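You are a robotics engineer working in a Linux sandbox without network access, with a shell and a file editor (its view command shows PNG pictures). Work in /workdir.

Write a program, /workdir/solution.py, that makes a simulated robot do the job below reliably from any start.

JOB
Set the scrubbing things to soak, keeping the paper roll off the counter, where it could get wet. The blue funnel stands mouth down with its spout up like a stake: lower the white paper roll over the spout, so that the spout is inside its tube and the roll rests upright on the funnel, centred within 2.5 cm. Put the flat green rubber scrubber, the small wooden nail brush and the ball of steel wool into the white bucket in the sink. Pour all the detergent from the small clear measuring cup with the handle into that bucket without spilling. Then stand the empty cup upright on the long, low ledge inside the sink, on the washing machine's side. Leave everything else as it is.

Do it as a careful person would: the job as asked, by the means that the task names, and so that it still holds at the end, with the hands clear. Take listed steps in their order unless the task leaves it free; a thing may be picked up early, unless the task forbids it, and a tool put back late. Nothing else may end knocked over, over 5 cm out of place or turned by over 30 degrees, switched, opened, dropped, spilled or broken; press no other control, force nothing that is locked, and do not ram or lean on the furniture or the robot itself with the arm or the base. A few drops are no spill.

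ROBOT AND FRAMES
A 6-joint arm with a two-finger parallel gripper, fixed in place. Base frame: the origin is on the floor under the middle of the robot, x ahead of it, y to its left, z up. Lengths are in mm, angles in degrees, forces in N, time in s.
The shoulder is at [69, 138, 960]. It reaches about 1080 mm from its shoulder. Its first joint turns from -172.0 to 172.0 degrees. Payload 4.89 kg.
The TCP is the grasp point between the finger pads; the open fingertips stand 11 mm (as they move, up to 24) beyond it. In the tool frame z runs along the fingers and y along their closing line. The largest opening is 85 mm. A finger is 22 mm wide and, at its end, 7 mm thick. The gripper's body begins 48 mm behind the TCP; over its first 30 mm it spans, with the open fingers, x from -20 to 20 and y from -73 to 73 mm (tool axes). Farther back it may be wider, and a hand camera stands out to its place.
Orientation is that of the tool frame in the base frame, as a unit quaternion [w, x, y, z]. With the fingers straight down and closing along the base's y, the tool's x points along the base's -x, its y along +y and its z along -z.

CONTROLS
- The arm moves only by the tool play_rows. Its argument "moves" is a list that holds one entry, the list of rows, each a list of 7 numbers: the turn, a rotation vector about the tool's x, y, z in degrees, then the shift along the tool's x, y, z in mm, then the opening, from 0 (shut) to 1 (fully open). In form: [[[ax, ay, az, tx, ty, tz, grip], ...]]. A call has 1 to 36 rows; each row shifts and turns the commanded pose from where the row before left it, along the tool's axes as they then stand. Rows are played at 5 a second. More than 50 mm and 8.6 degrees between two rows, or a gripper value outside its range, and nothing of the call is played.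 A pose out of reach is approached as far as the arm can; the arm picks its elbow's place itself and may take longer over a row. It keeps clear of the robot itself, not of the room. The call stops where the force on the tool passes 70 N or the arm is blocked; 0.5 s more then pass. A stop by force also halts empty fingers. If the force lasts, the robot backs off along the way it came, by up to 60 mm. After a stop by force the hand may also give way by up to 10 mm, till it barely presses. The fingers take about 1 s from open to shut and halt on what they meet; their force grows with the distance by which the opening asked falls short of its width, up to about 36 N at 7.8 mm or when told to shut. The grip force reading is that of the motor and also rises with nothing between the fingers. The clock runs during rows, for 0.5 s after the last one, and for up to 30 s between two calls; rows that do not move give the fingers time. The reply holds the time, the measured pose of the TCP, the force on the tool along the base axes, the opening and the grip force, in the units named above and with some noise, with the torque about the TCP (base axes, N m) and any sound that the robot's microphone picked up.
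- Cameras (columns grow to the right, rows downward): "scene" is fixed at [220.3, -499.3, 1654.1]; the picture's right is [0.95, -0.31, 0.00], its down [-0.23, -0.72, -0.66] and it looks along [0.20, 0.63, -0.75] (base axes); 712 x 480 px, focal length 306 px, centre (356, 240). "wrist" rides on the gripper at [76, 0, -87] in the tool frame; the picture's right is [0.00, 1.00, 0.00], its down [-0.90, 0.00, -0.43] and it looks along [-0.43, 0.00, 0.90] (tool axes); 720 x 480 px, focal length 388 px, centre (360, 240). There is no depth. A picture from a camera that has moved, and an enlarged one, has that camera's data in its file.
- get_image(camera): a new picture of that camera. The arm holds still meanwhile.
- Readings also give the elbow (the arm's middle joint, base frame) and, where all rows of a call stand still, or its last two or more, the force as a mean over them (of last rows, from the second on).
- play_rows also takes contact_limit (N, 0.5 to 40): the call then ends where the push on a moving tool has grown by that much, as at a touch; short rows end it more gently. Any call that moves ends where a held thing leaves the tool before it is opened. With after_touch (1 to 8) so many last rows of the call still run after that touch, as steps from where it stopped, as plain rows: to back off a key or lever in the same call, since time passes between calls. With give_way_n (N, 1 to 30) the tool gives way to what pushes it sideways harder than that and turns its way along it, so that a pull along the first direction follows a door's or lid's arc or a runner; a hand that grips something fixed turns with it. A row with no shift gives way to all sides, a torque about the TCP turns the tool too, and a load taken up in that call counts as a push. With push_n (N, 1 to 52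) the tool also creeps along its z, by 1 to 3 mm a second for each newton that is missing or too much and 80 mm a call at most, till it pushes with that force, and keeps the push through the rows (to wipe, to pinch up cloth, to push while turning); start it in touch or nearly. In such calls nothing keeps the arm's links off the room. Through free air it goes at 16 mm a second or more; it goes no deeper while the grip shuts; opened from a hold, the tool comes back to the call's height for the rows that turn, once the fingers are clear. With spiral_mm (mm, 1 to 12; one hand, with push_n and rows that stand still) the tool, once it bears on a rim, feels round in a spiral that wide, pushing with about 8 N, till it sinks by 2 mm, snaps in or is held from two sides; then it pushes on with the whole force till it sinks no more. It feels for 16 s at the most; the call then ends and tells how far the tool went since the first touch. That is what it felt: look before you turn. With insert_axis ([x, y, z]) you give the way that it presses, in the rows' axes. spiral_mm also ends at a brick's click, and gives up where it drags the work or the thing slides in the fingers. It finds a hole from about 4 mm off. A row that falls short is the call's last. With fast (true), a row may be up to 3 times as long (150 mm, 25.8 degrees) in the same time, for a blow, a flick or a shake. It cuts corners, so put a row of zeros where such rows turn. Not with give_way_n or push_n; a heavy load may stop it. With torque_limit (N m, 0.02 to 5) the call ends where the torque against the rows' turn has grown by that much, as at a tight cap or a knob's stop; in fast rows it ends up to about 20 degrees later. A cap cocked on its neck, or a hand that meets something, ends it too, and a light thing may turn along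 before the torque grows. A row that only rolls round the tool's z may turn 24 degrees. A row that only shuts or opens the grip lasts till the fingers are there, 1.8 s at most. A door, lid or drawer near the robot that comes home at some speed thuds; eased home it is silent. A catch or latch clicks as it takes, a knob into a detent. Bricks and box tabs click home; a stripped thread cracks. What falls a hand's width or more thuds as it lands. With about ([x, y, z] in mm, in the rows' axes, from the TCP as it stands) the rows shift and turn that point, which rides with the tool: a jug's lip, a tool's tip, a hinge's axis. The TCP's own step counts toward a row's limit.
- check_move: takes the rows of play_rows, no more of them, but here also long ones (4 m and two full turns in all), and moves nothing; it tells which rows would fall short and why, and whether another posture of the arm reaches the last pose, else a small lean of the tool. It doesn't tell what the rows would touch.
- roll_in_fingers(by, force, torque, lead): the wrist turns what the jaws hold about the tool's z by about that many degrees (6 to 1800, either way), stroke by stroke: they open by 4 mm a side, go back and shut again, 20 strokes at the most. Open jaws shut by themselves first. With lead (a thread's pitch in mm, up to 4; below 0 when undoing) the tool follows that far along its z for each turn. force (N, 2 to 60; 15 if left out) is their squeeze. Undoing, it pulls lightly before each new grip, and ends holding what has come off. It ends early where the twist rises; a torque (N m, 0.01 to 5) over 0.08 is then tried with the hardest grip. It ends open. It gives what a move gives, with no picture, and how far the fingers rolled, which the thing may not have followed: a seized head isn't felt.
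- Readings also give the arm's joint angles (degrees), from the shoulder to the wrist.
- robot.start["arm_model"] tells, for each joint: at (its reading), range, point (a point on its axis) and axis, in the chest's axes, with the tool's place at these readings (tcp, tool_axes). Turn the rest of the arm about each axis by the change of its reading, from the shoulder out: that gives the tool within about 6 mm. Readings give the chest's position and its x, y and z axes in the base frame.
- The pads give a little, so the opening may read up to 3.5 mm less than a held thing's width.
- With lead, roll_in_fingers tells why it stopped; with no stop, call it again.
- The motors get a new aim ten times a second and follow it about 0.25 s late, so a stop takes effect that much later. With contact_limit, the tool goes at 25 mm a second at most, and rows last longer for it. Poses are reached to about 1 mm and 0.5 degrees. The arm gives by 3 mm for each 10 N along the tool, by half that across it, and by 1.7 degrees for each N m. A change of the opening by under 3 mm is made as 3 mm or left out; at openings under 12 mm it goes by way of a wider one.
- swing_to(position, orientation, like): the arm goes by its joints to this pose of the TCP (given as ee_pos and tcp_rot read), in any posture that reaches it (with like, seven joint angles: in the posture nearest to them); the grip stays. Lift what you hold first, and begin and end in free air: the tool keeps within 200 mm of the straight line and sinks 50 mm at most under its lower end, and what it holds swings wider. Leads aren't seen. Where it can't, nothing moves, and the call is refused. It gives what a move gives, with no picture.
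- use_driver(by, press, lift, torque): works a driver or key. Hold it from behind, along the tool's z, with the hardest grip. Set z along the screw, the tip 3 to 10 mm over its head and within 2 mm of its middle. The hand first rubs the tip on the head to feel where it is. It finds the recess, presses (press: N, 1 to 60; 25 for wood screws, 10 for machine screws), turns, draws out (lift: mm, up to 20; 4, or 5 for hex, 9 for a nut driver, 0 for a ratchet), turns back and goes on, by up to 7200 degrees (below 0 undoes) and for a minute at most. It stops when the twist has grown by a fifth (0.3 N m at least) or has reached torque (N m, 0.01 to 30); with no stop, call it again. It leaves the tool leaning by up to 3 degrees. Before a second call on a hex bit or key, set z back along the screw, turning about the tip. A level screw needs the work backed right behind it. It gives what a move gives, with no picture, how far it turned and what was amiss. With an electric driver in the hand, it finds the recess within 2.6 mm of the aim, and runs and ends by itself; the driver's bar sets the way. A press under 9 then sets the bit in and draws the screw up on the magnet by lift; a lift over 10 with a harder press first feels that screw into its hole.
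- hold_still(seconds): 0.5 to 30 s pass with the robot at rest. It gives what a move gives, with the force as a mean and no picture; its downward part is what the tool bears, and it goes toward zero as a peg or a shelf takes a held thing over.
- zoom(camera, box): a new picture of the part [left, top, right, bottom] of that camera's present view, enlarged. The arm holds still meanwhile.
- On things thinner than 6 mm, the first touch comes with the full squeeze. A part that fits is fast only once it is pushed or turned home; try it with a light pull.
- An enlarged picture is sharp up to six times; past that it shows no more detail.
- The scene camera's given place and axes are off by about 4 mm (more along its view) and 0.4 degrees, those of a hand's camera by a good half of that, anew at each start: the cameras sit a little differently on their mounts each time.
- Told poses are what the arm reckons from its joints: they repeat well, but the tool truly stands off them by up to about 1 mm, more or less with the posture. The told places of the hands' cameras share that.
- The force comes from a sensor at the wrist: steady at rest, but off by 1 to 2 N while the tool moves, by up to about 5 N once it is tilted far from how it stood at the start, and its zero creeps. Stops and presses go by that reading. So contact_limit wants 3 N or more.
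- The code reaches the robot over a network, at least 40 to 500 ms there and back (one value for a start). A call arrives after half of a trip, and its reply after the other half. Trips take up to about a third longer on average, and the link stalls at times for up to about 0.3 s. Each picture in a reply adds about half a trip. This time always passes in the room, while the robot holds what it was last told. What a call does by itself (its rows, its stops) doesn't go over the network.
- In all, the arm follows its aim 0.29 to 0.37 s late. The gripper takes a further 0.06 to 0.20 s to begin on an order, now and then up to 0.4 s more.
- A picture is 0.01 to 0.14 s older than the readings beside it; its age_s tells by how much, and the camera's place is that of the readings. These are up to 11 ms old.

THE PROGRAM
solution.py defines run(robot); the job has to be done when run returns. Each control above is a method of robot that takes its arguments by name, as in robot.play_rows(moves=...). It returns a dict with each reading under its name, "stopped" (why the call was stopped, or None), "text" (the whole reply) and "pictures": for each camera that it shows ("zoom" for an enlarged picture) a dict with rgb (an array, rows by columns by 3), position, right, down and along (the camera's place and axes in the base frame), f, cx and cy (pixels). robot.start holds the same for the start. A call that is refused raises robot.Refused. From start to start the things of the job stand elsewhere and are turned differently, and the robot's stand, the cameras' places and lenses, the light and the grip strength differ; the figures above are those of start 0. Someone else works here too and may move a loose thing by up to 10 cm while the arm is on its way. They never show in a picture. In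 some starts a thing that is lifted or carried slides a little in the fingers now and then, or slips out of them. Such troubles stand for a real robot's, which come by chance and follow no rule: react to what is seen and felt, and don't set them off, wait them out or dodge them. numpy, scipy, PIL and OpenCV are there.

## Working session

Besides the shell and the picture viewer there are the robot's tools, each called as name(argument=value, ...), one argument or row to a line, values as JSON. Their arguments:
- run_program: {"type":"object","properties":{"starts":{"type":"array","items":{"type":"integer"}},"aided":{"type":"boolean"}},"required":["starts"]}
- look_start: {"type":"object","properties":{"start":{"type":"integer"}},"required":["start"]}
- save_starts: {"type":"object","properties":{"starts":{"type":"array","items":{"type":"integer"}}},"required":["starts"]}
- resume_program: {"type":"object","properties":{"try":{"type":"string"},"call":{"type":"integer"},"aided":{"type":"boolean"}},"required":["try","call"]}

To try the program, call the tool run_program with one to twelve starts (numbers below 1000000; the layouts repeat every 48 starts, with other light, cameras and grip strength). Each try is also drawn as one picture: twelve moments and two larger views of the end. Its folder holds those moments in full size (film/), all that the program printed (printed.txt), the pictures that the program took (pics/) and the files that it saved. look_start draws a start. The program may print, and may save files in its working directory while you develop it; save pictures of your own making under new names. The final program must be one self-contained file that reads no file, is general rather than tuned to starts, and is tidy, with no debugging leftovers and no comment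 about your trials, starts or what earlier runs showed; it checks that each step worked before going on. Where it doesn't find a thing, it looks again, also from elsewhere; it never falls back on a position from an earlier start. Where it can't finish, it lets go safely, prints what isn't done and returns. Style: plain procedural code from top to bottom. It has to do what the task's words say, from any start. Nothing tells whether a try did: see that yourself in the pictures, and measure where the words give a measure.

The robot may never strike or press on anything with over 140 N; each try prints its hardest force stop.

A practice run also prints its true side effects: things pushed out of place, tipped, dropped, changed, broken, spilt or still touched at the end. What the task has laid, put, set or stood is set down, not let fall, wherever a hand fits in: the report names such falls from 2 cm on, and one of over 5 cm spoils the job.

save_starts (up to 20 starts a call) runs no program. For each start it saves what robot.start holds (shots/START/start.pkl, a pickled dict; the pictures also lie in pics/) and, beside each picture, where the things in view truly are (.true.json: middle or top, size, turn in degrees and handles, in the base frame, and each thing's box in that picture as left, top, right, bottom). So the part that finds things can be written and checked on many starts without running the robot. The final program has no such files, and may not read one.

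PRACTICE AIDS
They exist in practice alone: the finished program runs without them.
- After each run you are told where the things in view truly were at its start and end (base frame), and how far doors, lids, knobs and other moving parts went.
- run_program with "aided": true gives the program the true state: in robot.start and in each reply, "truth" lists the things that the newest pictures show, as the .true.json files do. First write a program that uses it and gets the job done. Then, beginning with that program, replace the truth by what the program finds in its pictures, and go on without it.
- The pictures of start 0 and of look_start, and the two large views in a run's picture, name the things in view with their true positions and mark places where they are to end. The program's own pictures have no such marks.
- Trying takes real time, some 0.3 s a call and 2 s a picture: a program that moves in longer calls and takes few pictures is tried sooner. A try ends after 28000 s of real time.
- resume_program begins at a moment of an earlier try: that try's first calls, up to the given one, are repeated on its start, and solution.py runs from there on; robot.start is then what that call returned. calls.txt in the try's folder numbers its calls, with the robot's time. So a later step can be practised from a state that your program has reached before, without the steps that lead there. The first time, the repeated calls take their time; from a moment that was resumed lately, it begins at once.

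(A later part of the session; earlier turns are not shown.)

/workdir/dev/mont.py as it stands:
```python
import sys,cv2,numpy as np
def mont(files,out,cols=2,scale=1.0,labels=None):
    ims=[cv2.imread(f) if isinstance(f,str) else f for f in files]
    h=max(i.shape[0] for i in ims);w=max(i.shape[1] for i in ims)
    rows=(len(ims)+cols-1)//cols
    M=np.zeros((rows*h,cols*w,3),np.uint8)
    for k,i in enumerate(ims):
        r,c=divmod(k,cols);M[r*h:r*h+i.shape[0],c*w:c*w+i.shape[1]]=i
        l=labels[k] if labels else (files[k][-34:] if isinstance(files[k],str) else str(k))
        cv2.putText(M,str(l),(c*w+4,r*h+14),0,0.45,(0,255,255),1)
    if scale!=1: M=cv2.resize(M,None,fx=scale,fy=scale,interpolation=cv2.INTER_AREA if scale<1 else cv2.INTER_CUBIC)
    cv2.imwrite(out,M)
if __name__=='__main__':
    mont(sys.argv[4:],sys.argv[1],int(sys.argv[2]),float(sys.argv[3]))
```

run_program(
  starts=[1044,1045,1046,1047,1048,1049,1050,1051,1052,1053,1054,1055],
)

```text
start 1044: the program ran to its end; ended at 388 s after 149 calls; force stops 0; side effects: none; picture: runs/064_start1044/film.png
truly, at the start (base frame, mm): kitchen roll middle [643.0, 31.0, 1029.0], turned 127.0 degrees; funnel middle [737.0, 170.0, 976.0], turned 127.0 degrees; silicone scrubber middle [488.0, 834.0, 935.0], turned -45.0 degrees; bucket middle [460.0, 501.0, 751.0], turned -39.0 degrees; nail brush middle [109.0, 584.0, 931.0], turned -17.0 degrees; steel scourer middle [167.0, 665.0, 931.0], turned 152.0 degrees; measuring cup middle [357.0, 875.0, 957.0], turned -101.0 degrees; sink ledge top [642.0, 277.0, 828.0], turned -45.0 degrees
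truly, at the end (base frame, mm): kitchen roll middle [746.0, 159.0, 1085.0], turned 127.0 degrees; funnel middle [737.0, 169.0, 976.0], turned 127.0 degrees; silicone scrubber middle [402.0, 493.0, 633.0], turned -161.0 degrees; bucket middle [460.0, 501.0, 751.0], turned -39.0 degrees; nail brush middle [452.0, 604.0, 643.0], turned -36.0 degrees; steel scourer middle [500.0, 477.0, 643.0], turned -101.0 degrees; measuring cup middle [634.0, 284.0, 871.0], turned 90.0 degrees; sink ledge top [642.0, 277.0, 828.0], turned -45.0 degrees; swivel spout middle [585.0, 638.0, 1019.0], turned to 35.5 degrees (shut -35.0, open 60.0); bucket handle middle [566.0, 415.0, 886.0], turned to -0.0 degrees (shut 0.0, open 164.0); night light middle [201.0, 809.0, 1216.0], turned 45.0 degrees; cold tap handle middle [637.0, 673.0, 969.0], turned to 0.0 degrees (shut 0.0, open 80.0)
truly, parts that move: hand soap pump slides from 0 (shut) to 9 (open) mm: -0 at the start, -0 to -0 on the way, -0 at the end; castile soap pump slides from 0 (shut) to 9 (open) mm: -0 at the start, -0 to -0 on the way, -0 at the end; swivel spout turns from -35 (shut) to 60 (open) degrees: 35.5 at the start, 35.5 to 35.5 on the way, 35.5 at the end; cold tap handle turns from 0 (shut) to 80 (open) degrees: 0 at the start, 0 to 0 on the way, 0 at the end; bucket handle turns from 0 (shut) to 164 (open) degrees: -0 at the start, -0 to -0 on the way, -0 at the end; hot tap handle turns from 0 (shut) to 80 (open) degrees: 0 at the start, 0 to 0 on the way, 0 at the end; wash temperature dial turns from 0 (shut) to 114 (open) degrees: 76 at the start, 76 to 76 on the way, 76 at the end; soil level dial turns from 0 (shut) to 114 (open) degrees: 76 at the start, 76 to 76 on the way, 76 at the end

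start 1045: the program ran to its end; ended at 339 s after 162 calls; force stops 0; side effects: none; picture: runs/064_start1045/film.png
truly, at the start (base frame, mm): kitchen roll middle [432.0, -422.0, 1029.0], turned 3.0 degrees; funnel middle [745.0, -412.0, 976.0], turned 7.0 degrees; silicone scrubber middle [884.0, 244.0, 935.0], turned -90.0 degrees; bucket middle [631.0, 29.0, 751.0], turned -84.0 degrees; nail brush middle [413.0, 389.0, 931.0], turned -163.0 degrees; steel scourer middle [540.0, 346.0, 931.0], turned -12.0 degrees; measuring cup middle [748.0, 394.0, 957.0], turned -144.0 degrees; sink ledge top [600.0, -258.0, 828.0], turned -90.0 degrees; hand soap pump middle [753.0, -265.0, 976.0], slid to -0.0 (shut 0.0, open 9.0)
truly, at the end (base frame, mm): kitchen roll middle [732.0, -415.0, 1085.0], turned 5.0 degrees; funnel middle [744.0, -417.0, 976.0], turned 6.0 degrees; silicone scrubber middle [576.0, 67.0, 633.0], turned 104.0 degrees; bucket middle [630.0, 29.0, 751.0], turned -84.0 degrees; nail brush middle [603.0, 12.0, 651.0], turned 71.0 degrees; steel scourer middle [638.0, 101.0, 651.0], turned -75.0 degrees; measuring cup middle [601.0, -249.0, 871.0], turned 46.0 degrees; sink ledge top [600.0, -258.0, 828.0], turned -90.0 degrees; swivel spout middle [814.0, 38.0, 1019.0], turned to 35.5 degrees (shut -35.0, open 60.0); bucket handle middle [645.0, -106.0, 886.0], turned to -0.0 degrees (shut 0.0, open 164.0); night light middle [664.0, 430.0, 1216.0], turned 0.0 degrees; cold tap handle middle [877.0, 25.0, 969.0], turned to 0.0 degrees (shut 0.0, open 80.0); hand soap pump middle [753.0, -265.0, 976.0], slid to -0.0 (shut 0.0, open 9.0)
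truly, parts that move: hand soap pump slides from 0 (shut) to 9 (open) mm: -0 at the start, -0 to -0 on the way, -0 at the end; castile soap pump slides from 0 (shut) to 9 (open) mm: -0 at the start, -0 to -0 on the way, -0 at the end; swivel spout turns from -35 (shut) to 60 (open) degrees: 35.5 at the start, 35.5 to 35.5 on the way, 35.5 at the end; cold tap handle turns from 0 (shut) to 80 (open) degrees: 0 at the start, 0 to 0 on the way, 0 at the end; hot tap handle turns from 0 (shut) to 80 (open) degrees: 0 at the start, 0 to 0 on the way, 0 at the end; bucket handle turns from 0 (shut) to 164 (open) degrees: -0 at the start, -0 to -0 on the way, -0 at the end; soil level dial turns from 0 (shut) to 114 (open) degrees: 76 at the start, 76 to 76 on the way, 76 at the end; wash temperature dial turns from 0 (shut) to 114 (open) degrees: 76 at the start, 76 to 76 on the way, 76 at the end

start 1046: the program ran to its end; ended at 339 s after 146 calls; force stops 0; side effects: none; picture: runs/064_start1046/film.png
truly, at the start (base frame, mm): kitchen roll middle [440.0, -341.0, 1029.0], turned 18.0 degrees; funnel middle [706.0, -329.0, 976.0], turned -88.0 degrees; silicone scrubber middle [885.0, 344.0, 935.0], turned -90.0 degrees; bucket middle [653.0, 152.0, 751.0], turned -84.0 degrees; steel scourer middle [577.0, 434.0, 931.0], turned 130.0 degrees; measuring cup middle [701.0, 467.0, 957.0], turned -116.0 degrees; sink ledge top [600.0, -158.0, 828.0], turned -90.0 degrees; soil level dial middle [581.0, -504.0, 1024.0], turned to 76.0 degrees (shut 0.0, open 114.0)
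truly, at the end (base frame, mm): kitchen roll middle [707.0, -325.0, 1085.0], turned 2.0 degrees; funnel middle [708.0, -336.0, 976.0], turned -88.0 degrees; silicone scrubber middle [609.0, 156.0, 633.0], turned 157.0 degrees; bucket middle [653.0, 152.0, 751.0], turned -84.0 degrees; nail brush middle [659.0, 222.0, 643.0], turned 104.0 degrees; steel scourer middle [657.0, 100.0, 643.0], turned -64.0 degrees; measuring cup middle [603.0, -151.0, 871.0], turned 45.0 degrees; sink ledge top [600.0, -158.0, 828.0], turned -90.0 degrees; swivel spout middle [814.0, 137.0, 1019.0], turned to 35.5 degrees (shut -35.0, open 60.0); bucket handle middle [667.0, 17.0, 886.0], turned to -0.0 degrees (shut 0.0, open 164.0); night light middle [664.0, 530.0, 1216.0], turned 0.0 degrees; cold tap handle middle [877.0, 125.0, 969.0], turned to 0.0 degrees (shut 0.0, open 80.0); hand soap pump middle [775.0, -142.0, 976.0], slid to -0.0 (shut 0.0, open 9.0)
truly, parts that move: soil level dial turns from 0 (shut) to 114 (open) degrees: 76 at the start, 76 to 76 on the way, 76 at the end; hand soap pump slides from 0 (shut) to 9 (open) mm: -0 at the start, -0 to -0 on the way, -0 at the end; castile soap pump slides from 0 (shut) to 9 (open) mm: -0 at the start, -0 to -0 on the way, -0 at the end; swivel spout turns from -35 (shut) to 60 (open) degrees: 35.5 at the start, 35.5 to 35.5 on the way, 35.5 at the end; cold tap handle turns from 0 (shut) to 80 (open) degrees: 0 at the start, 0 to 0 on the way, 0 at the end; hot tap handle turns from 0 (shut) to 80 (open) degrees: 0 at the start, 0 to 0 on the way, 0 at the end; bucket handle turns from 0 (shut) to 164 (open) degrees: -0 at the start, -0 to -0 on the way, -0 at the end; wash temperature dial turns from 0 (shut) to 114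 (open) degrees: 76 at the start, 76 to 76 on the way, 76 at the end

start 1047: the program ran to its end; ended at 367 s after 160 calls; force stops 0; side effects: none; picture: runs/064_start1047/film.png
truly, at the start (base frame, mm): kitchen roll middle [471.0, -351.0, 1029.0], turned 113.0 degrees; funnel middle [686.0, -368.0, 976.0], turned -5.0 degrees; silicone scrubber middle [835.0, 294.0, 935.0], turned -90.0 degrees; bucket middle [603.0, 94.0, 751.0], turned -84.0 degrees; nail brush middle [352.0, 440.0, 931.0], turned -29.0 degrees; steel scourer middle [507.0, 408.0, 931.0], turned -159.0 degrees; measuring cup middle [639.0, 425.0, 957.0], turned 130.0 degrees; sink ledge top [550.0, -208.0, 828.0], turned -90.0 degrees; bucket handle middle [617.0, -41.0, 886.0], turned to -0.0 degrees (shut 0.0, open 164.0); swivel spout middle [764.0, 87.0, 1019.0], turned to 35.5 degrees (shut -35.0, open 60.0); hand soap pump middle [725.0, -200.0, 976.0], slid to -0.0 (shut 0.0, open 9.0)
truly, at the end (base frame, mm): kitchen roll middle [680.0, -366.0, 1086.0], turned 123.0 degrees; funnel middle [686.0, -368.0, 976.0], turned -5.0 degrees; silicone scrubber middle [562.0, 69.0, 633.0], turned 158.0 degrees; bucket middle [603.0, 94.0, 751.0], turned -84.0 degrees; nail brush middle [556.0, 172.0, 643.0], turned -34.0 degrees; steel scourer middle [613.0, 64.0, 652.0], turned -37.0 degrees; measuring cup middle [551.0, -199.0, 871.0], turned -135.0 degrees; sink ledge top [550.0, -208.0, 828.0], turned -90.0 degrees; swivel spout middle [764.0, 87.0, 1019.0], turned to 35.5 degrees (shut -35.0, open 60.0); bucket handle middle [617.0, -41.0, 886.0], turned to -0.0 degrees (shut 0.0, open 164.0); night light middle [614.0, 480.0, 1216.0], turned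 0.0 degrees; cold tap handle middle [827.0, 75.0, 969.0], turned to 0.0 degrees (shut 0.0, open 80.0)
truly, parts that move: bucket handle turns from 0 (shut) to 164 (open) degrees: -0 at the start, -0 to -0 on the way, -0 at the end; swivel spout turns from -35 (shut) to 60 (open) degrees: 35.5 at the start, 35.5 to 35.5 on the way, 35.5 at the end; hand soap pump slides from 0 (shut) to 9 (open) mm: -0 at the start, -0 to -0 on the way, -0 at the end; soil level dial turns from 0 (shut) to 114 (open) degrees: 76 at the start, 76 to 76 on the way, 76 at the end; cold tap handle turns from 0 (shut) to 80 (open) degrees: 0 at the start, 0 to 0 on the way, 0 at the end; castile soap pump slides from 0 (shut) to 9 (open) mm: -0 at the start, -0 to -0 on the way, -0 at the end; hot tap handle turns from 0 (shut) to 80 (open) degrees: 0 at the start, 0 to 0 on the way, 0 at the end; wash temperature dial turns from 0 (shut) to 114 (open) degrees: 76 at the start, 76 to 76 on the way, 76 at the end

start 1048: the program ran to its end; ended at 430 s after 182 calls; force stops 0; side effects: none; picture: runs/064_start1048/film.png
truly, at the start (base frame, mm): kitchen roll middle [672.0, -461.0, 1029.0], turned 134.0 degrees; silicone scrubber middle [984.0, 194.0, 935.0], turned -90.0 degrees; bucket middle [731.0, -21.0, 751.0], turned -84.0 degrees; nail brush middle [514.0, 350.0, 931.0], turned -162.0 degrees; steel scourer middle [702.0, 275.0, 931.0], turned -120.0 degrees; measuring cup middle [857.0, 299.0, 957.0], turned 140.0 degrees; sink ledge top [700.0, -308.0, 828.0], turned -90.0 degrees; night light middle [764.0, 380.0, 1216.0], turned 0.0 degrees
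truly, at the end (base frame, mm): kitchen roll middle [820.0, -449.0, 1086.0], turned 132.0 degrees; funnel middle [825.0, -460.0, 976.0], turned -91.0 degrees; silicone scrubber middle [683.0, 37.0, 633.0], turned 103.0 degrees; bucket middle [730.0, -21.0, 751.0], turned -84.0 degrees; nail brush middle [674.0, 40.0, 656.0], turned -38.0 degrees; steel scourer middle [712.0, -44.0, 643.0], turned -140.0 degrees; measuring cup middle [700.0, -301.0, 871.0], turned -136.0 degrees; sink ledge top [700.0, -308.0, 828.0], turned -90.0 degrees; swivel spout middle [914.0, -12.0, 1019.0], turned to 35.5 degrees (shut -35.0, open 60.0); bucket handle middle [745.0, -156.0, 886.0], turned to -0.0 degrees (shut 0.0, open 164.0); night light middle [764.0, 380.0, 1216.0], turned 0.0 degrees; cold tap handle middle [977.0, -25.0, 969.0], turned to 0.0 degrees (shut 0.0, open 80.0)
truly, parts that move: hand soap pump slides from 0 (shut) to 9 (open) mm: -0 at the start, -0 to -0 on the way, -0 at the end; swivel spout turns from -35 (shut) to 60 (open) degrees: 35.5 at the start, 35.5 to 35.5 on the way, 35.5 at the end; cold tap handle turns from 0 (shut) to 80 (open) degrees: 0 at the start, 0 to 0 on the way, 0 at the end; bucket handle turns from 0 (shut) to 164 (open) degrees: -0 at the start, -0 to -0 on the way, -0 at the end; hot tap handle turns from 0 (shut) to 80 (open) degrees: 0 at the start, 0 to 0 on the way, 0 at the end; castile soap pump slides from 0 (shut) to 9 (open) mm: -0 at the start, -0 to -0 on the way, -0 at the end; soil level dial turns from 0 (shut) to 114 (open) degrees: 76 at the start, 76 to 76 on the way, 76 at the end; wash temperature dial turns from 0 (shut) to 114 (open) degrees: 76 at the start, 76 to 76 on the way, 76 at the end

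start 1049: the program ran to its end; ended at 357 s after 161 calls; force stops 0; side effects: none; picture: runs/064_start1049/film.png
truly, at the start (base frame, mm): kitchen roll middle [77.0, -639.0, 1029.0], turned 125.0 degrees; funnel middle [212.0, -778.0, 976.0], turned -5.0 degrees; silicone scrubber middle [798.0, -453.0, 935.0], turned -135.0 degrees; bucket middle [482.0, -441.0, 751.0], turned -129.0 degrees; nail brush middle [561.0, -26.0, 931.0], turned 95.0 degrees; steel scourer middle [634.0, -113.0, 931.0], turned 71.0 degrees; measuring cup middle [752.0, -235.0, 957.0], turned 68.0 degrees; sink ledge top [242.0, -607.0, 828.0], turned -135.0 degrees
truly, at the end (base frame, mm): kitchen roll middle [201.0, -780.0, 1085.0], turned -66.0 degrees; funnel middle [208.0, -784.0, 976.0], turned -6.0 degrees; silicone scrubber middle [485.0, -389.0, 633.0], turned 102.0 degrees; bucket middle [482.0, -441.0, 751.0], turned -129.0 degrees; nail brush middle [518.0, -357.0, 656.0], turned -180.0 degrees; steel scourer middle [481.0, -427.0, 652.0], turned -156.0 degrees; measuring cup middle [246.0, -602.0, 871.0], turned -180.0 degrees; sink ledge top [242.0, -607.0, 828.0], turned -135.0 degrees; swivel spout middle [603.0, -549.0, 1019.0], turned to 35.5 degrees (shut -35.0, open 60.0); bucket handle middle [397.0, -547.0, 886.0], turned to -0.0 degrees (shut 0.0, open 164.0); night light middle [774.0, -165.0, 1216.0], turned -45.0 degrees; cold tap handle middle [638.0, -602.0, 969.0], turned to 0.0 degrees (shut 0.0, open 80.0); outlet test button middle [782.0, -156.0, 1168.0], slid to -0.0 (shut 0.0, open 2.0)
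truly, parts that move: hand soap pump slides from 0 (shut) to 9 (open) mm: -0 at the start, -0 to -0 on the way, -0 at the end; castile soap pump slides from 0 (shut) to 9 (open) mm: -0 at the start, -0 to -0 on the way, -0 at the end; swivel spout turns from -35 (shut) to 60 (open) degrees: 35.5 at the start, 35.5 to 35.5 on the way, 35.5 at the end; cold tap handle turns from 0 (shut) to 80 (open) degrees: 0 at the start, 0 to 0 on the way, 0 at the end; bucket handle turns from 0 (shut) to 164 (open) degrees: -0 at the start, -0 to -0 on the way, -0 at the end; hot tap handle turns from 0 (shut) to 80 (open) degrees: 0 at the start, 0 to 0 on the way, 0 at the end; outlet test button slides from 0 (shut) to 2 (open) mm: -0 at the start, -0 to -0 on the way, -0 at the end; soil level dial turns from 0 (shut) to 114 (open) degrees: 76 at the start, 76 to 76 on the way, 76 at the end
trouble: the scrubber has been moved

start 1050: the program ran to its end; ended at 418 s after 180 calls; force stops 0; side effects: none; picture: runs/064_start1050/film.png
truly, at the start (base frame, mm): kitchen roll middle [20.0, -619.0, 1029.0], turned 123.0 degrees; funnel middle [308.0, -930.0, 976.0], turned -55.0 degrees; silicone scrubber middle [834.0, -488.0, 935.0], turned -135.0 degrees; bucket middle [504.0, -463.0, 751.0], turned -129.0 degrees; nail brush middle [580.0, -74.0, 931.0], turned -66.0 degrees; steel scourer middle [746.0, -226.0, 931.0], turned 42.0 degrees; measuring cup middle [885.0, -370.0, 957.0], turned -35.0 degrees; sink ledge top [277.0, -642.0, 828.0], turned -135.0 degrees
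truly, at the end (base frame, mm): kitchen roll middle [299.0, -919.0, 1085.0], turned -145.0 degrees; funnel middle [307.0, -930.0, 976.0], turned -55.0 degrees; silicone scrubber middle [515.0, -391.0, 633.0], turned 58.0 degrees; bucket middle [504.0, -463.0, 751.0], turned -129.0 degrees; nail brush middle [509.0, -374.0, 656.0], turned -78.0 degrees; steel scourer middle [464.0, -459.0, 643.0], turned -3.0 degrees; measuring cup middle [284.0, -635.0, 871.0], turned -177.0 degrees; sink ledge top [277.0, -642.0, 828.0], turned -135.0 degrees; swivel spout middle [638.0, -585.0, 1019.0], turned to 35.5 degrees (shut -35.0, open 60.0); bucket handle middle [418.0, -569.0, 886.0], turned to -0.0 degrees (shut 0.0, open 164.0); cold tap handle middle [673.0, -637.0, 969.0], turned to 0.0 degrees (shut 0.0, open 80.0)
truly, parts that move: hand soap pump slides from 0 (shut) to 9 (open) mm: -0 at the start, -0 to -0 on the way, -0 at the end; castile soap pump slides from 0 (shut) to 9 (open) mm: -0 at the start, -0 to -0 on the way, -0 at the end; swivel spout turns from -35 (shut) to 60 (open) degrees: 35.5 at the start, 35.5 to 35.5 on the way, 35.5 at the end; cold tap handle turns from 0 (shut) to 80 (open) degrees: 0 at the start, 0 to 0 on the way, 0 at the end; bucket handle turns from 0 (shut) to 164 (open) degrees: -0 at the start, -0 to -0 on the way, -0 at the end; hot tap handle turns from 0 (shut) to 80 (open) degrees: 0 at the start, 0 to 0 on the way, 0 at the end; soil level dial turns from 0 (shut) to 114 (open) degrees: 76 at the start, 76 to 76 on the way, 76 at the end; wash temperature dial turns from 0 (shut) to 114 (open) degrees: 76 at the start, 76 to 76 on the way, 76 at the end

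start 1051: the program ran to its end; ended at 391 s after 172 calls; force stops 0; side effects: none; picture: runs/064_start1051/film.png
truly, at the start (base frame, mm): kitchen roll middle [711.0, 118.0, 1029.0], turned 34.0 degrees; funnel middle [909.0, 358.0, 976.0], turned 110.0 degrees; silicone scrubber middle [488.0, 834.0, 935.0], turned -45.0 degrees; bucket middle [476.0, 518.0, 751.0], turned -39.0 degrees; nail brush middle [80.0, 569.0, 931.0], turned -152.0 degrees; steel scourer middle [147.0, 676.0, 931.0], turned 41.0 degrees; measuring cup middle [297.0, 781.0, 957.0], turned 109.0 degrees; sink ledge top [642.0, 277.0, 828.0], turned -45.0 degrees
truly, at the end (base frame, mm): kitchen roll middle [916.0, 350.0, 1085.0], turned 21.0 degrees; funnel middle [910.0, 359.0, 976.0], turned 110.0 degrees; silicone scrubber middle [419.0, 512.0, 633.0], turned -161.0 degrees; bucket middle [476.0, 518.0, 751.0], turned -39.0 degrees; nail brush middle [475.0, 612.0, 643.0], turned 136.0 degrees; steel scourer middle [473.0, 476.0, 643.0], turned -12.0 degrees; measuring cup middle [635.0, 283.0, 871.0], turned -89.0 degrees; sink ledge top [642.0, 277.0, 828.0], turned -45.0 degrees; swivel spout middle [585.0, 638.0, 1019.0], turned to 35.5 degrees (shut -35.0, open 60.0); bucket handle middle [582.0, 432.0, 886.0], turned to -0.0 degrees (shut 0.0, open 164.0); cold tap handle middle [637.0, 673.0, 969.0], turned to 0.0 degrees (shut 0.0, open 80.0)
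truly, parts that move: hand soap pump slides from 0 (shut) to 9 (open) mm: -0 at the start, -0 to -0 on the way, -0 at the end; castile soap pump slides from 0 (shut) to 9 (open) mm: -0 at the start, -0 to -0 on the way, -0 at the end; swivel spout turns from -35 (shut) to 60 (open) degrees: 35.5 at the start, 35.5 to 35.5 on the way, 35.5 at the end; cold tap handle turns from 0 (shut) to 80 (open) degrees: 0 at the start, 0 to 0 on the way, 0 at the end; bucket handle turns from 0 (shut) to 164 (open) degrees: -0 at the start, -0 to -0 on the way, -0 at the end; hot tap handle turns from 0 (shut) to 80 (open) degrees: 0 at the start, 0 to 0 on the way, 0 at the end; soil level dial turns from 0 (shut) to 114 (open) degrees: 76 at the start, 76 to 76 on the way, 76 at the end; wash temperature dial turns from 0 (shut) to 114 (open) degrees: 76 at the start, 76 to 76 on the way, 76 at the end

start 1052: the program ran to its end; ended at 409 s after 163 calls; force stops 0; side effects: none; picture: runs/064_start1052/film.png
truly, at the start (base frame, mm): kitchen roll middle [595.0, 52.0, 1029.0], turned -25.0 degrees; funnel middle [909.0, 414.0, 976.0], turned 169.0 degrees; silicone scrubber middle [453.0, 869.0, 935.0], turned -45.0 degrees; bucket middle [423.0, 571.0, 751.0], turned -39.0 degrees; nail brush middle [36.0, 653.0, 931.0], turned 89.0 degrees; steel scourer middle [190.0, 793.0, 931.0], turned 150.0 degrees; measuring cup middle [325.0, 919.0, 957.0], turned 13.0 degrees; sink ledge top [607.0, 313.0, 828.0], turned -45.0 degrees
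truly, at the end (base frame, mm): kitchen roll middle [923.0, 416.0, 1086.0], turned -26.0 degrees; funnel middle [910.0, 413.0, 976.0], turned 169.0 degrees; silicone scrubber middle [415.0, 523.0, 633.0], turned -158.0 degrees; bucket middle [423.0, 571.0, 751.0], turned -39.0 degrees; nail brush middle [340.0, 601.0, 643.0], turned -171.0 degrees; steel scourer middle [451.0, 553.0, 653.0], turned -61.0 degrees; measuring cup middle [602.0, 319.0, 871.0], turned 168.0 degrees; sink ledge top [607.0, 313.0, 828.0], turned -45.0 degrees; swivel spout middle [549.0, 673.0, 1019.0], turned to 35.5 degrees (shut -35.0, open 60.0); bucket handle middle [529.0, 485.0, 886.0], turned to -0.0 degrees (shut 0.0, open 164.0); night light middle [165.0, 844.0, 1216.0], turned 45.0 degrees; cold tap handle middle [602.0, 708.0, 969.0], turned to 0.0 degrees (shut 0.0, open 80.0); hand soap pump middle [718.0, 449.0, 976.0], slid to -0.0 (shut 0.0, open 9.0)
truly, parts that move: hand soap pump slides from 0 (shut) to 9 (open) mm: -0 at the start, -0 to -0 on the way, -0 at the end; castile soap pump slides from 0 (shut) to 9 (open) mm: -0 at the start, -0 to -0 on the way, -0 at the end; swivel spout turns from -35 (shut) to 60 (open) degrees: 35.5 at the start, 35.5 to 35.5 on the way, 35.5 at the end; cold tap handle turns from 0 (shut) to 80 (open) degrees: 0 at the start, 0 to 0 on the way, 0 at the end; bucket handle turns from 0 (shut) to 164 (open) degrees: -0 at the start, -0 to -0 on the way, -0 at the end; hot tap handle turns from 0 (shut) to 80 (open) degrees: 0 at the start, 0 to 0 on the way, 0 at the end; soil level dial turns from 0 (shut) to 114 (open) degrees: 76 at the start, 76 to 76 on the way, 76 at the end; wash temperature dial turns from 0 (shut) to 114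 (open) degrees: 76 at the start, 76 to 76 on the way, 76 at the end

start 1053: the program ran to its end; ended at 362 s after 163 calls; force stops 0; side effects: none; picture: runs/064_start1053/film.png
truly, at the start (base frame, mm): kitchen roll middle [84.0, -576.0, 1029.0], turned 49.0 degrees; funnel middle [324.0, -773.0, 976.0], turned 122.0 degrees; silicone scrubber middle [869.0, -382.0, 935.0], turned -135.0 degrees; bucket middle [560.0, -363.0, 751.0], turned -129.0 degrees; nail brush middle [617.0, 56.0, 931.0], turned -164.0 degrees; steel scourer middle [693.0, -42.0, 931.0], turned 95.0 degrees; measuring cup middle [972.0, -305.0, 957.0], turned -35.0 degrees; sink ledge top [313.0, -536.0, 828.0], turned -135.0 degrees; night light middle [844.0, -94.0, 1216.0], turned -45.0 degrees
truly, at the end (base frame, mm): kitchen roll middle [327.0, -784.0, 1086.0], turned 175.0 degrees; funnel middle [322.0, -780.0, 976.0], turned 121.0 degrees; silicone scrubber middle [515.0, -354.0, 633.0], turned 111.0 degrees; bucket middle [560.0, -363.0, 751.0], turned -129.0 degrees; nail brush middle [596.0, -281.0, 643.0], turned -85.0 degrees; steel scourer middle [543.0, -389.0, 654.0], turned -54.0 degrees; measuring cup middle [318.0, -533.0, 871.0], turned -179.0 degrees; sink ledge top [313.0, -536.0, 828.0], turned -135.0 degrees; swivel spout middle [673.0, -478.0, 1019.0], turned to 35.5 degrees (shut -35.0, open 60.0); bucket handle middle [474.0, -469.0, 886.0], turned to -0.0 degrees (shut 0.0, open 164.0); night light middle [844.0, -94.0, 1216.0], turned -45.0 degrees; cold tap handle middle [708.0, -531.0, 969.0], turned to 0.0 degrees (shut 0.0, open 80.0)
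truly, parts that move: hand soap pump slides from 0 (shut) to 9 (open) mm: -0 at the start, -0 to -0 on the way, -0 at the end; castile soap pump slides from 0 (shut) to 9 (open) mm: -0 at the start, -0 to -0 on the way, -0 at the end; swivel spout turns from -35 (shut) to 60 (open) degrees: 35.5 at the start, 35.5 to 35.5 on the way, 35.5 at the end; cold tap handle turns from 0 (shut) to 80 (open) degrees: 0 at the start, 0 to 0 on the way, 0 at the end; bucket handle turns from 0 (shut) to 164 (open) degrees: -0 at the start, -0 to -0 on the way, -0 at the end; hot tap handle turns from 0 (shut) to 80 (open) degrees: 0 at the start, 0 to 0 on the way, 0 at the end; soil level dial turns from 0 (shut) to 114 (open) degrees: 76 at the start, 76 to 76 on the way, 76 at the end; wash temperature dial turns from 0 (shut) to 114 (open) degrees: 76 at the start, 76 to 76 on the way, 76 at the end

start 1054: the program ran to its end; ended at 335 s after 147 calls; force stops 0; side effects: none; picture: runs/064_start1054/film.png
truly, at the start (base frame, mm): kitchen roll middle [485.0, -377.0, 1029.0], turned -117.0 degrees; funnel middle [697.0, -424.0, 976.0], turned -12.0 degrees; silicone scrubber middle [934.0, 244.0, 935.0], turned -90.0 degrees; bucket middle [683.0, 29.0, 751.0], turned -84.0 degrees; nail brush middle [515.0, 362.0, 931.0], turned -31.0 degrees; steel scourer middle [683.0, 331.0, 931.0], turned -78.0 degrees; measuring cup middle [880.0, 351.0, 957.0], turned 26.0 degrees; sink ledge top [650.0, -258.0, 828.0], turned -90.0 degrees
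truly, at the end (base frame, mm): kitchen roll middle [692.0, -421.0, 1085.0], turned 167.0 degrees; funnel middle [702.0, -423.0, 976.0], turned -13.0 degrees; silicone scrubber middle [645.0, 114.0, 633.0], turned 13.0 degrees; bucket middle [683.0, 29.0, 751.0], turned -84.0 degrees; nail brush middle [637.0, 106.0, 656.0], turned -45.0 degrees; steel scourer middle [656.0, 4.0, 643.0], turned -98.0 degrees; measuring cup middle [655.0, -251.0, 871.0], turned -135.0 degrees; sink ledge top [650.0, -258.0, 828.0], turned -90.0 degrees; swivel spout middle [864.0, 38.0, 1019.0], turned to 35.5 degrees (shut -35.0, open 60.0); bucket handle middle [697.0, -106.0, 886.0], turned to -0.0 degrees (shut 0.0, open 164.0); cold tap handle middle [927.0, 25.0, 969.0], turned to 0.0 degrees (shut 0.0, open 80.0)
truly, parts that move: hand soap pump slides from 0 (shut) to 9 (open) mm: -0 at the start, -0 to -0 on the way, -0 at the end; castile soap pump slides from 0 (shut) to 9 (open) mm: -0 at the start, -0 to -0 on the way, -0 at the end; swivel spout turns from -35 (shut) to 60 (open) degrees: 35.5 at the start, 35.5 to 35.5 on the way, 35.5 at the end; cold tap handle turns from 0 (shut) to 80 (open) degrees: 0 at the start, 0 to 0 on the way, 0 at the end; bucket handle turns from 0 (shut) to 164 (open) degrees: -0 at the start, -0 to -0 on the way, -0 at the end; hot tap handle turns from 0 (shut) to 80 (open) degrees: 0 at the start, 0 to 0 on the way, 0 at the end; soil level dial turns from 0 (shut) to 114 (open) degrees: 76 at the start, 76 to 76 on the way, 76 at the end; wash temperature dial turns from 0 (shut) to 114 (open) degrees: 76 at the start, 76 to 76 on the way, 76 at the end

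start 1055: the program ran to its end; ended at 387 s after 150 calls; force stops 0; side effects: none; picture: runs/064_start1055/film.png
truly, at the start (base frame, mm): kitchen roll middle [432.0, -345.0, 1029.0], turned 100.0 degrees; funnel middle [615.0, -377.0, 976.0], turned -84.0 degrees; silicone scrubber middle [885.0, 294.0, 935.0], turned -90.0 degrees; bucket middle [653.0, 97.0, 751.0], turned -84.0 degrees; nail brush middle [472.0, 425.0, 931.0], turned 25.0 degrees; steel scourer middle [599.0, 382.0, 931.0], turned 102.0 degrees; measuring cup middle [792.0, 405.0, 957.0], turned -164.0 degrees; sink ledge top [600.0, -208.0, 828.0], turned -90.0 degrees; swivel spout middle [814.0, 87.0, 1019.0], turned to 35.5 degrees (shut -35.0, open 60.0); night light middle [664.0, 480.0, 1216.0], turned 0.0 degrees; bucket handle middle [667.0, -38.0, 886.0], turned to -0.0 degrees (shut 0.0, open 164.0)
truly, at the end (base frame, mm): kitchen roll middle [614.0, -373.0, 1085.0], turned 96.0 degrees; funnel middle [615.0, -378.0, 976.0], turned -84.0 degrees; silicone scrubber middle [613.0, 70.0, 633.0], turned 152.0 degrees; bucket middle [654.0, 94.0, 751.0], turned -84.0 degrees; nail brush middle [606.0, 176.0, 643.0], turned 142.0 degrees; steel scourer middle [656.0, 10.0, 643.0], turned -25.0 degrees; measuring cup middle [601.0, -200.0, 871.0], turned 131.0 degrees; sink ledge top [600.0, -208.0, 828.0], turned -90.0 degrees; swivel spout middle [814.0, 87.0, 1019.0], turned to 35.5 degrees (shut -35.0, open 60.0); bucket handle middle [668.0, -42.0, 886.0], turned to -0.0 degrees (shut 0.0, open 164.0); cold tap handle middle [877.0, 75.0, 969.0], turned to 0.0 degrees (shut 0.0, open 80.0); hand soap pump middle [775.0, -197.0, 976.0], slid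 to -0.0 (shut 0.0, open 9.0)
truly, parts that move: swivel spout turns from -35 (shut) to 60 (open) degrees: 35.5 at the start, 35.5 to 35.5 on the way, 35.5 at the end; bucket handle turns from 0 (shut) to 164 (open) degrees: -0 at the start, -0 to -0 on the way, -0 at the end; hand soap pump slides from 0 (shut) to 9 (open) mm: -0 at the start, -0 to -0 on the way, -0 at the end; castile soap pump slides from 0 (shut) to 9 (open) mm: -0 at the start, -0 to -0 on the way, -0 at the end; cold tap handle turns from 0 (shut) to 80 (open) degrees: 0 at the start, 0 to 0 on the way, 0 at the end; hot tap handle turns from 0 (shut) to 80 (open) degrees: 0 at the start, 0 to 0 on the way, 0 at the end; soil level dial turns from 0 (shut) to 114 (open) degrees: 76 at the start, 76 to 76 on the way, 76 at the end; wash temperature dial turns from 0 (shut) to 114 (open) degrees: 76 at the start, 76 to 76 on the way, 76 at the end
```

View /workdir/runs/064_start1049/film.png

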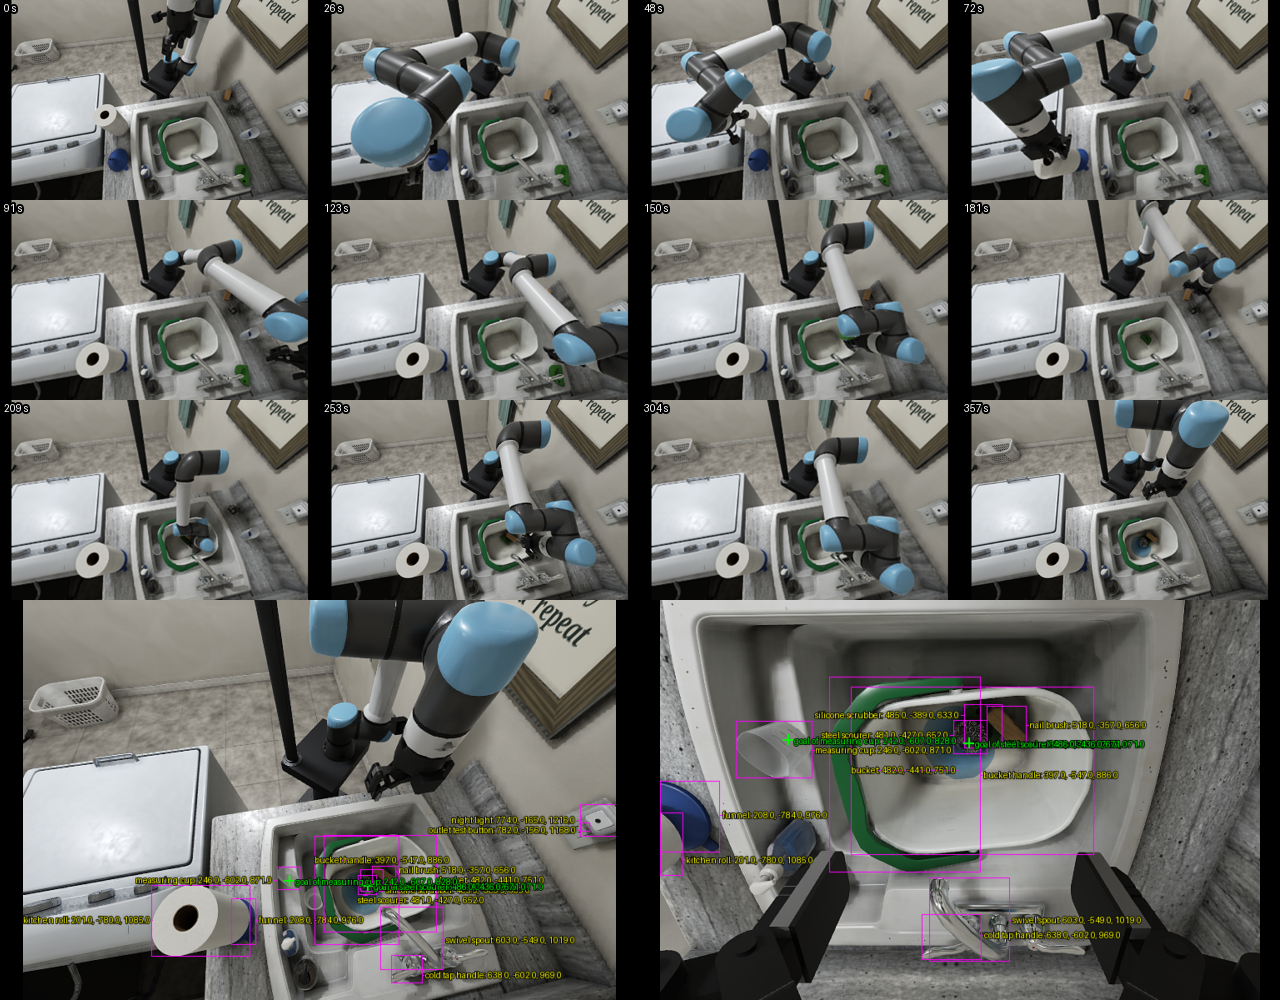

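```bash
cd /workdir && for s in 1044 1045 1046 1047 1048 1049 1050 1051 1052 1053 1054 1055; do echo "$s: $(cat runs/064_start$s/printed.txt | tr '\n' '|')  pics: $(ls runs/064_start$s/pics/*.png | wc -l)"; done; ls runs/064_start1049 runs/064_start1049/film; ls runs/064_start1049/pics | tail -12; cat dev/pics.py
```

```text
1044:   pics: 37
1045:   pics: 40
1046:   pics: 37
1047:   pics: 39
1048:   pics: 42
1049: trouble: the scrubber has been moved|  pics: 40
1050:   pics: 44
1051:   pics: 43
1052:   pics: 40
1053:   pics: 40
1054:   pics: 37
1055:   pics: 37
runs/064_start1049:
calls.txt
film
film.png
pics
printed.txt
solution.py

runs/064_start1049/film:
00_0s.png
01_26s.png
02_48s.png
03_72s.png
04_91s.png
05_123s.png
06_150s.png
07_181s.png
08_209s.png
09_253s.png
10_304s.png
11_357s.png
166_wrist.json
166_wrist.png
168_wrist.json
168_wrist.png
172_scene.json
172_scene.png
173_wrist.json
173_wrist.png
179_wrist.json
179_wrist.png
191_wrist.json
191_wrist.png
import sys,glob,cv2,os
from mont import mont
fs=sorted(glob.glob(f'/workdir/runs/{sys.argv[1]}/pics/*.png')); a,b=int(sys.argv[2]),int(sys.argv[3])
fs=fs[a:b]; print([os.path.basename(f)[:-4] for f in fs])
mont([cv2.resize(cv2.imread(f),(720,480)) for f in fs],'/workdir/tmp/m.png',int(sys.argv[4]) if len(sys.argv)>4 else 3,float(sys.argv[5]) if len(sys.argv)>5 else .65)
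```

```bash
cd /workdir/dev && python3 - <<'E'
import glob,cv2
from mont import mont
ims=[]
for s in range(1044,1056):
    f=sorted(glob.glob(f'/workdir/runs/064_start{s}/pics/*_wrist.png'))[-1]
    im=cv2.resize(cv2.imread(f),(720,480)); cv2.putText(im,str(s),(10,40),0,1.2,(0,255,255),3); ims.append(im)
mont(ims,'/workdir/tmp/m.png',3,.72)
E
```

```text
(no output)
```

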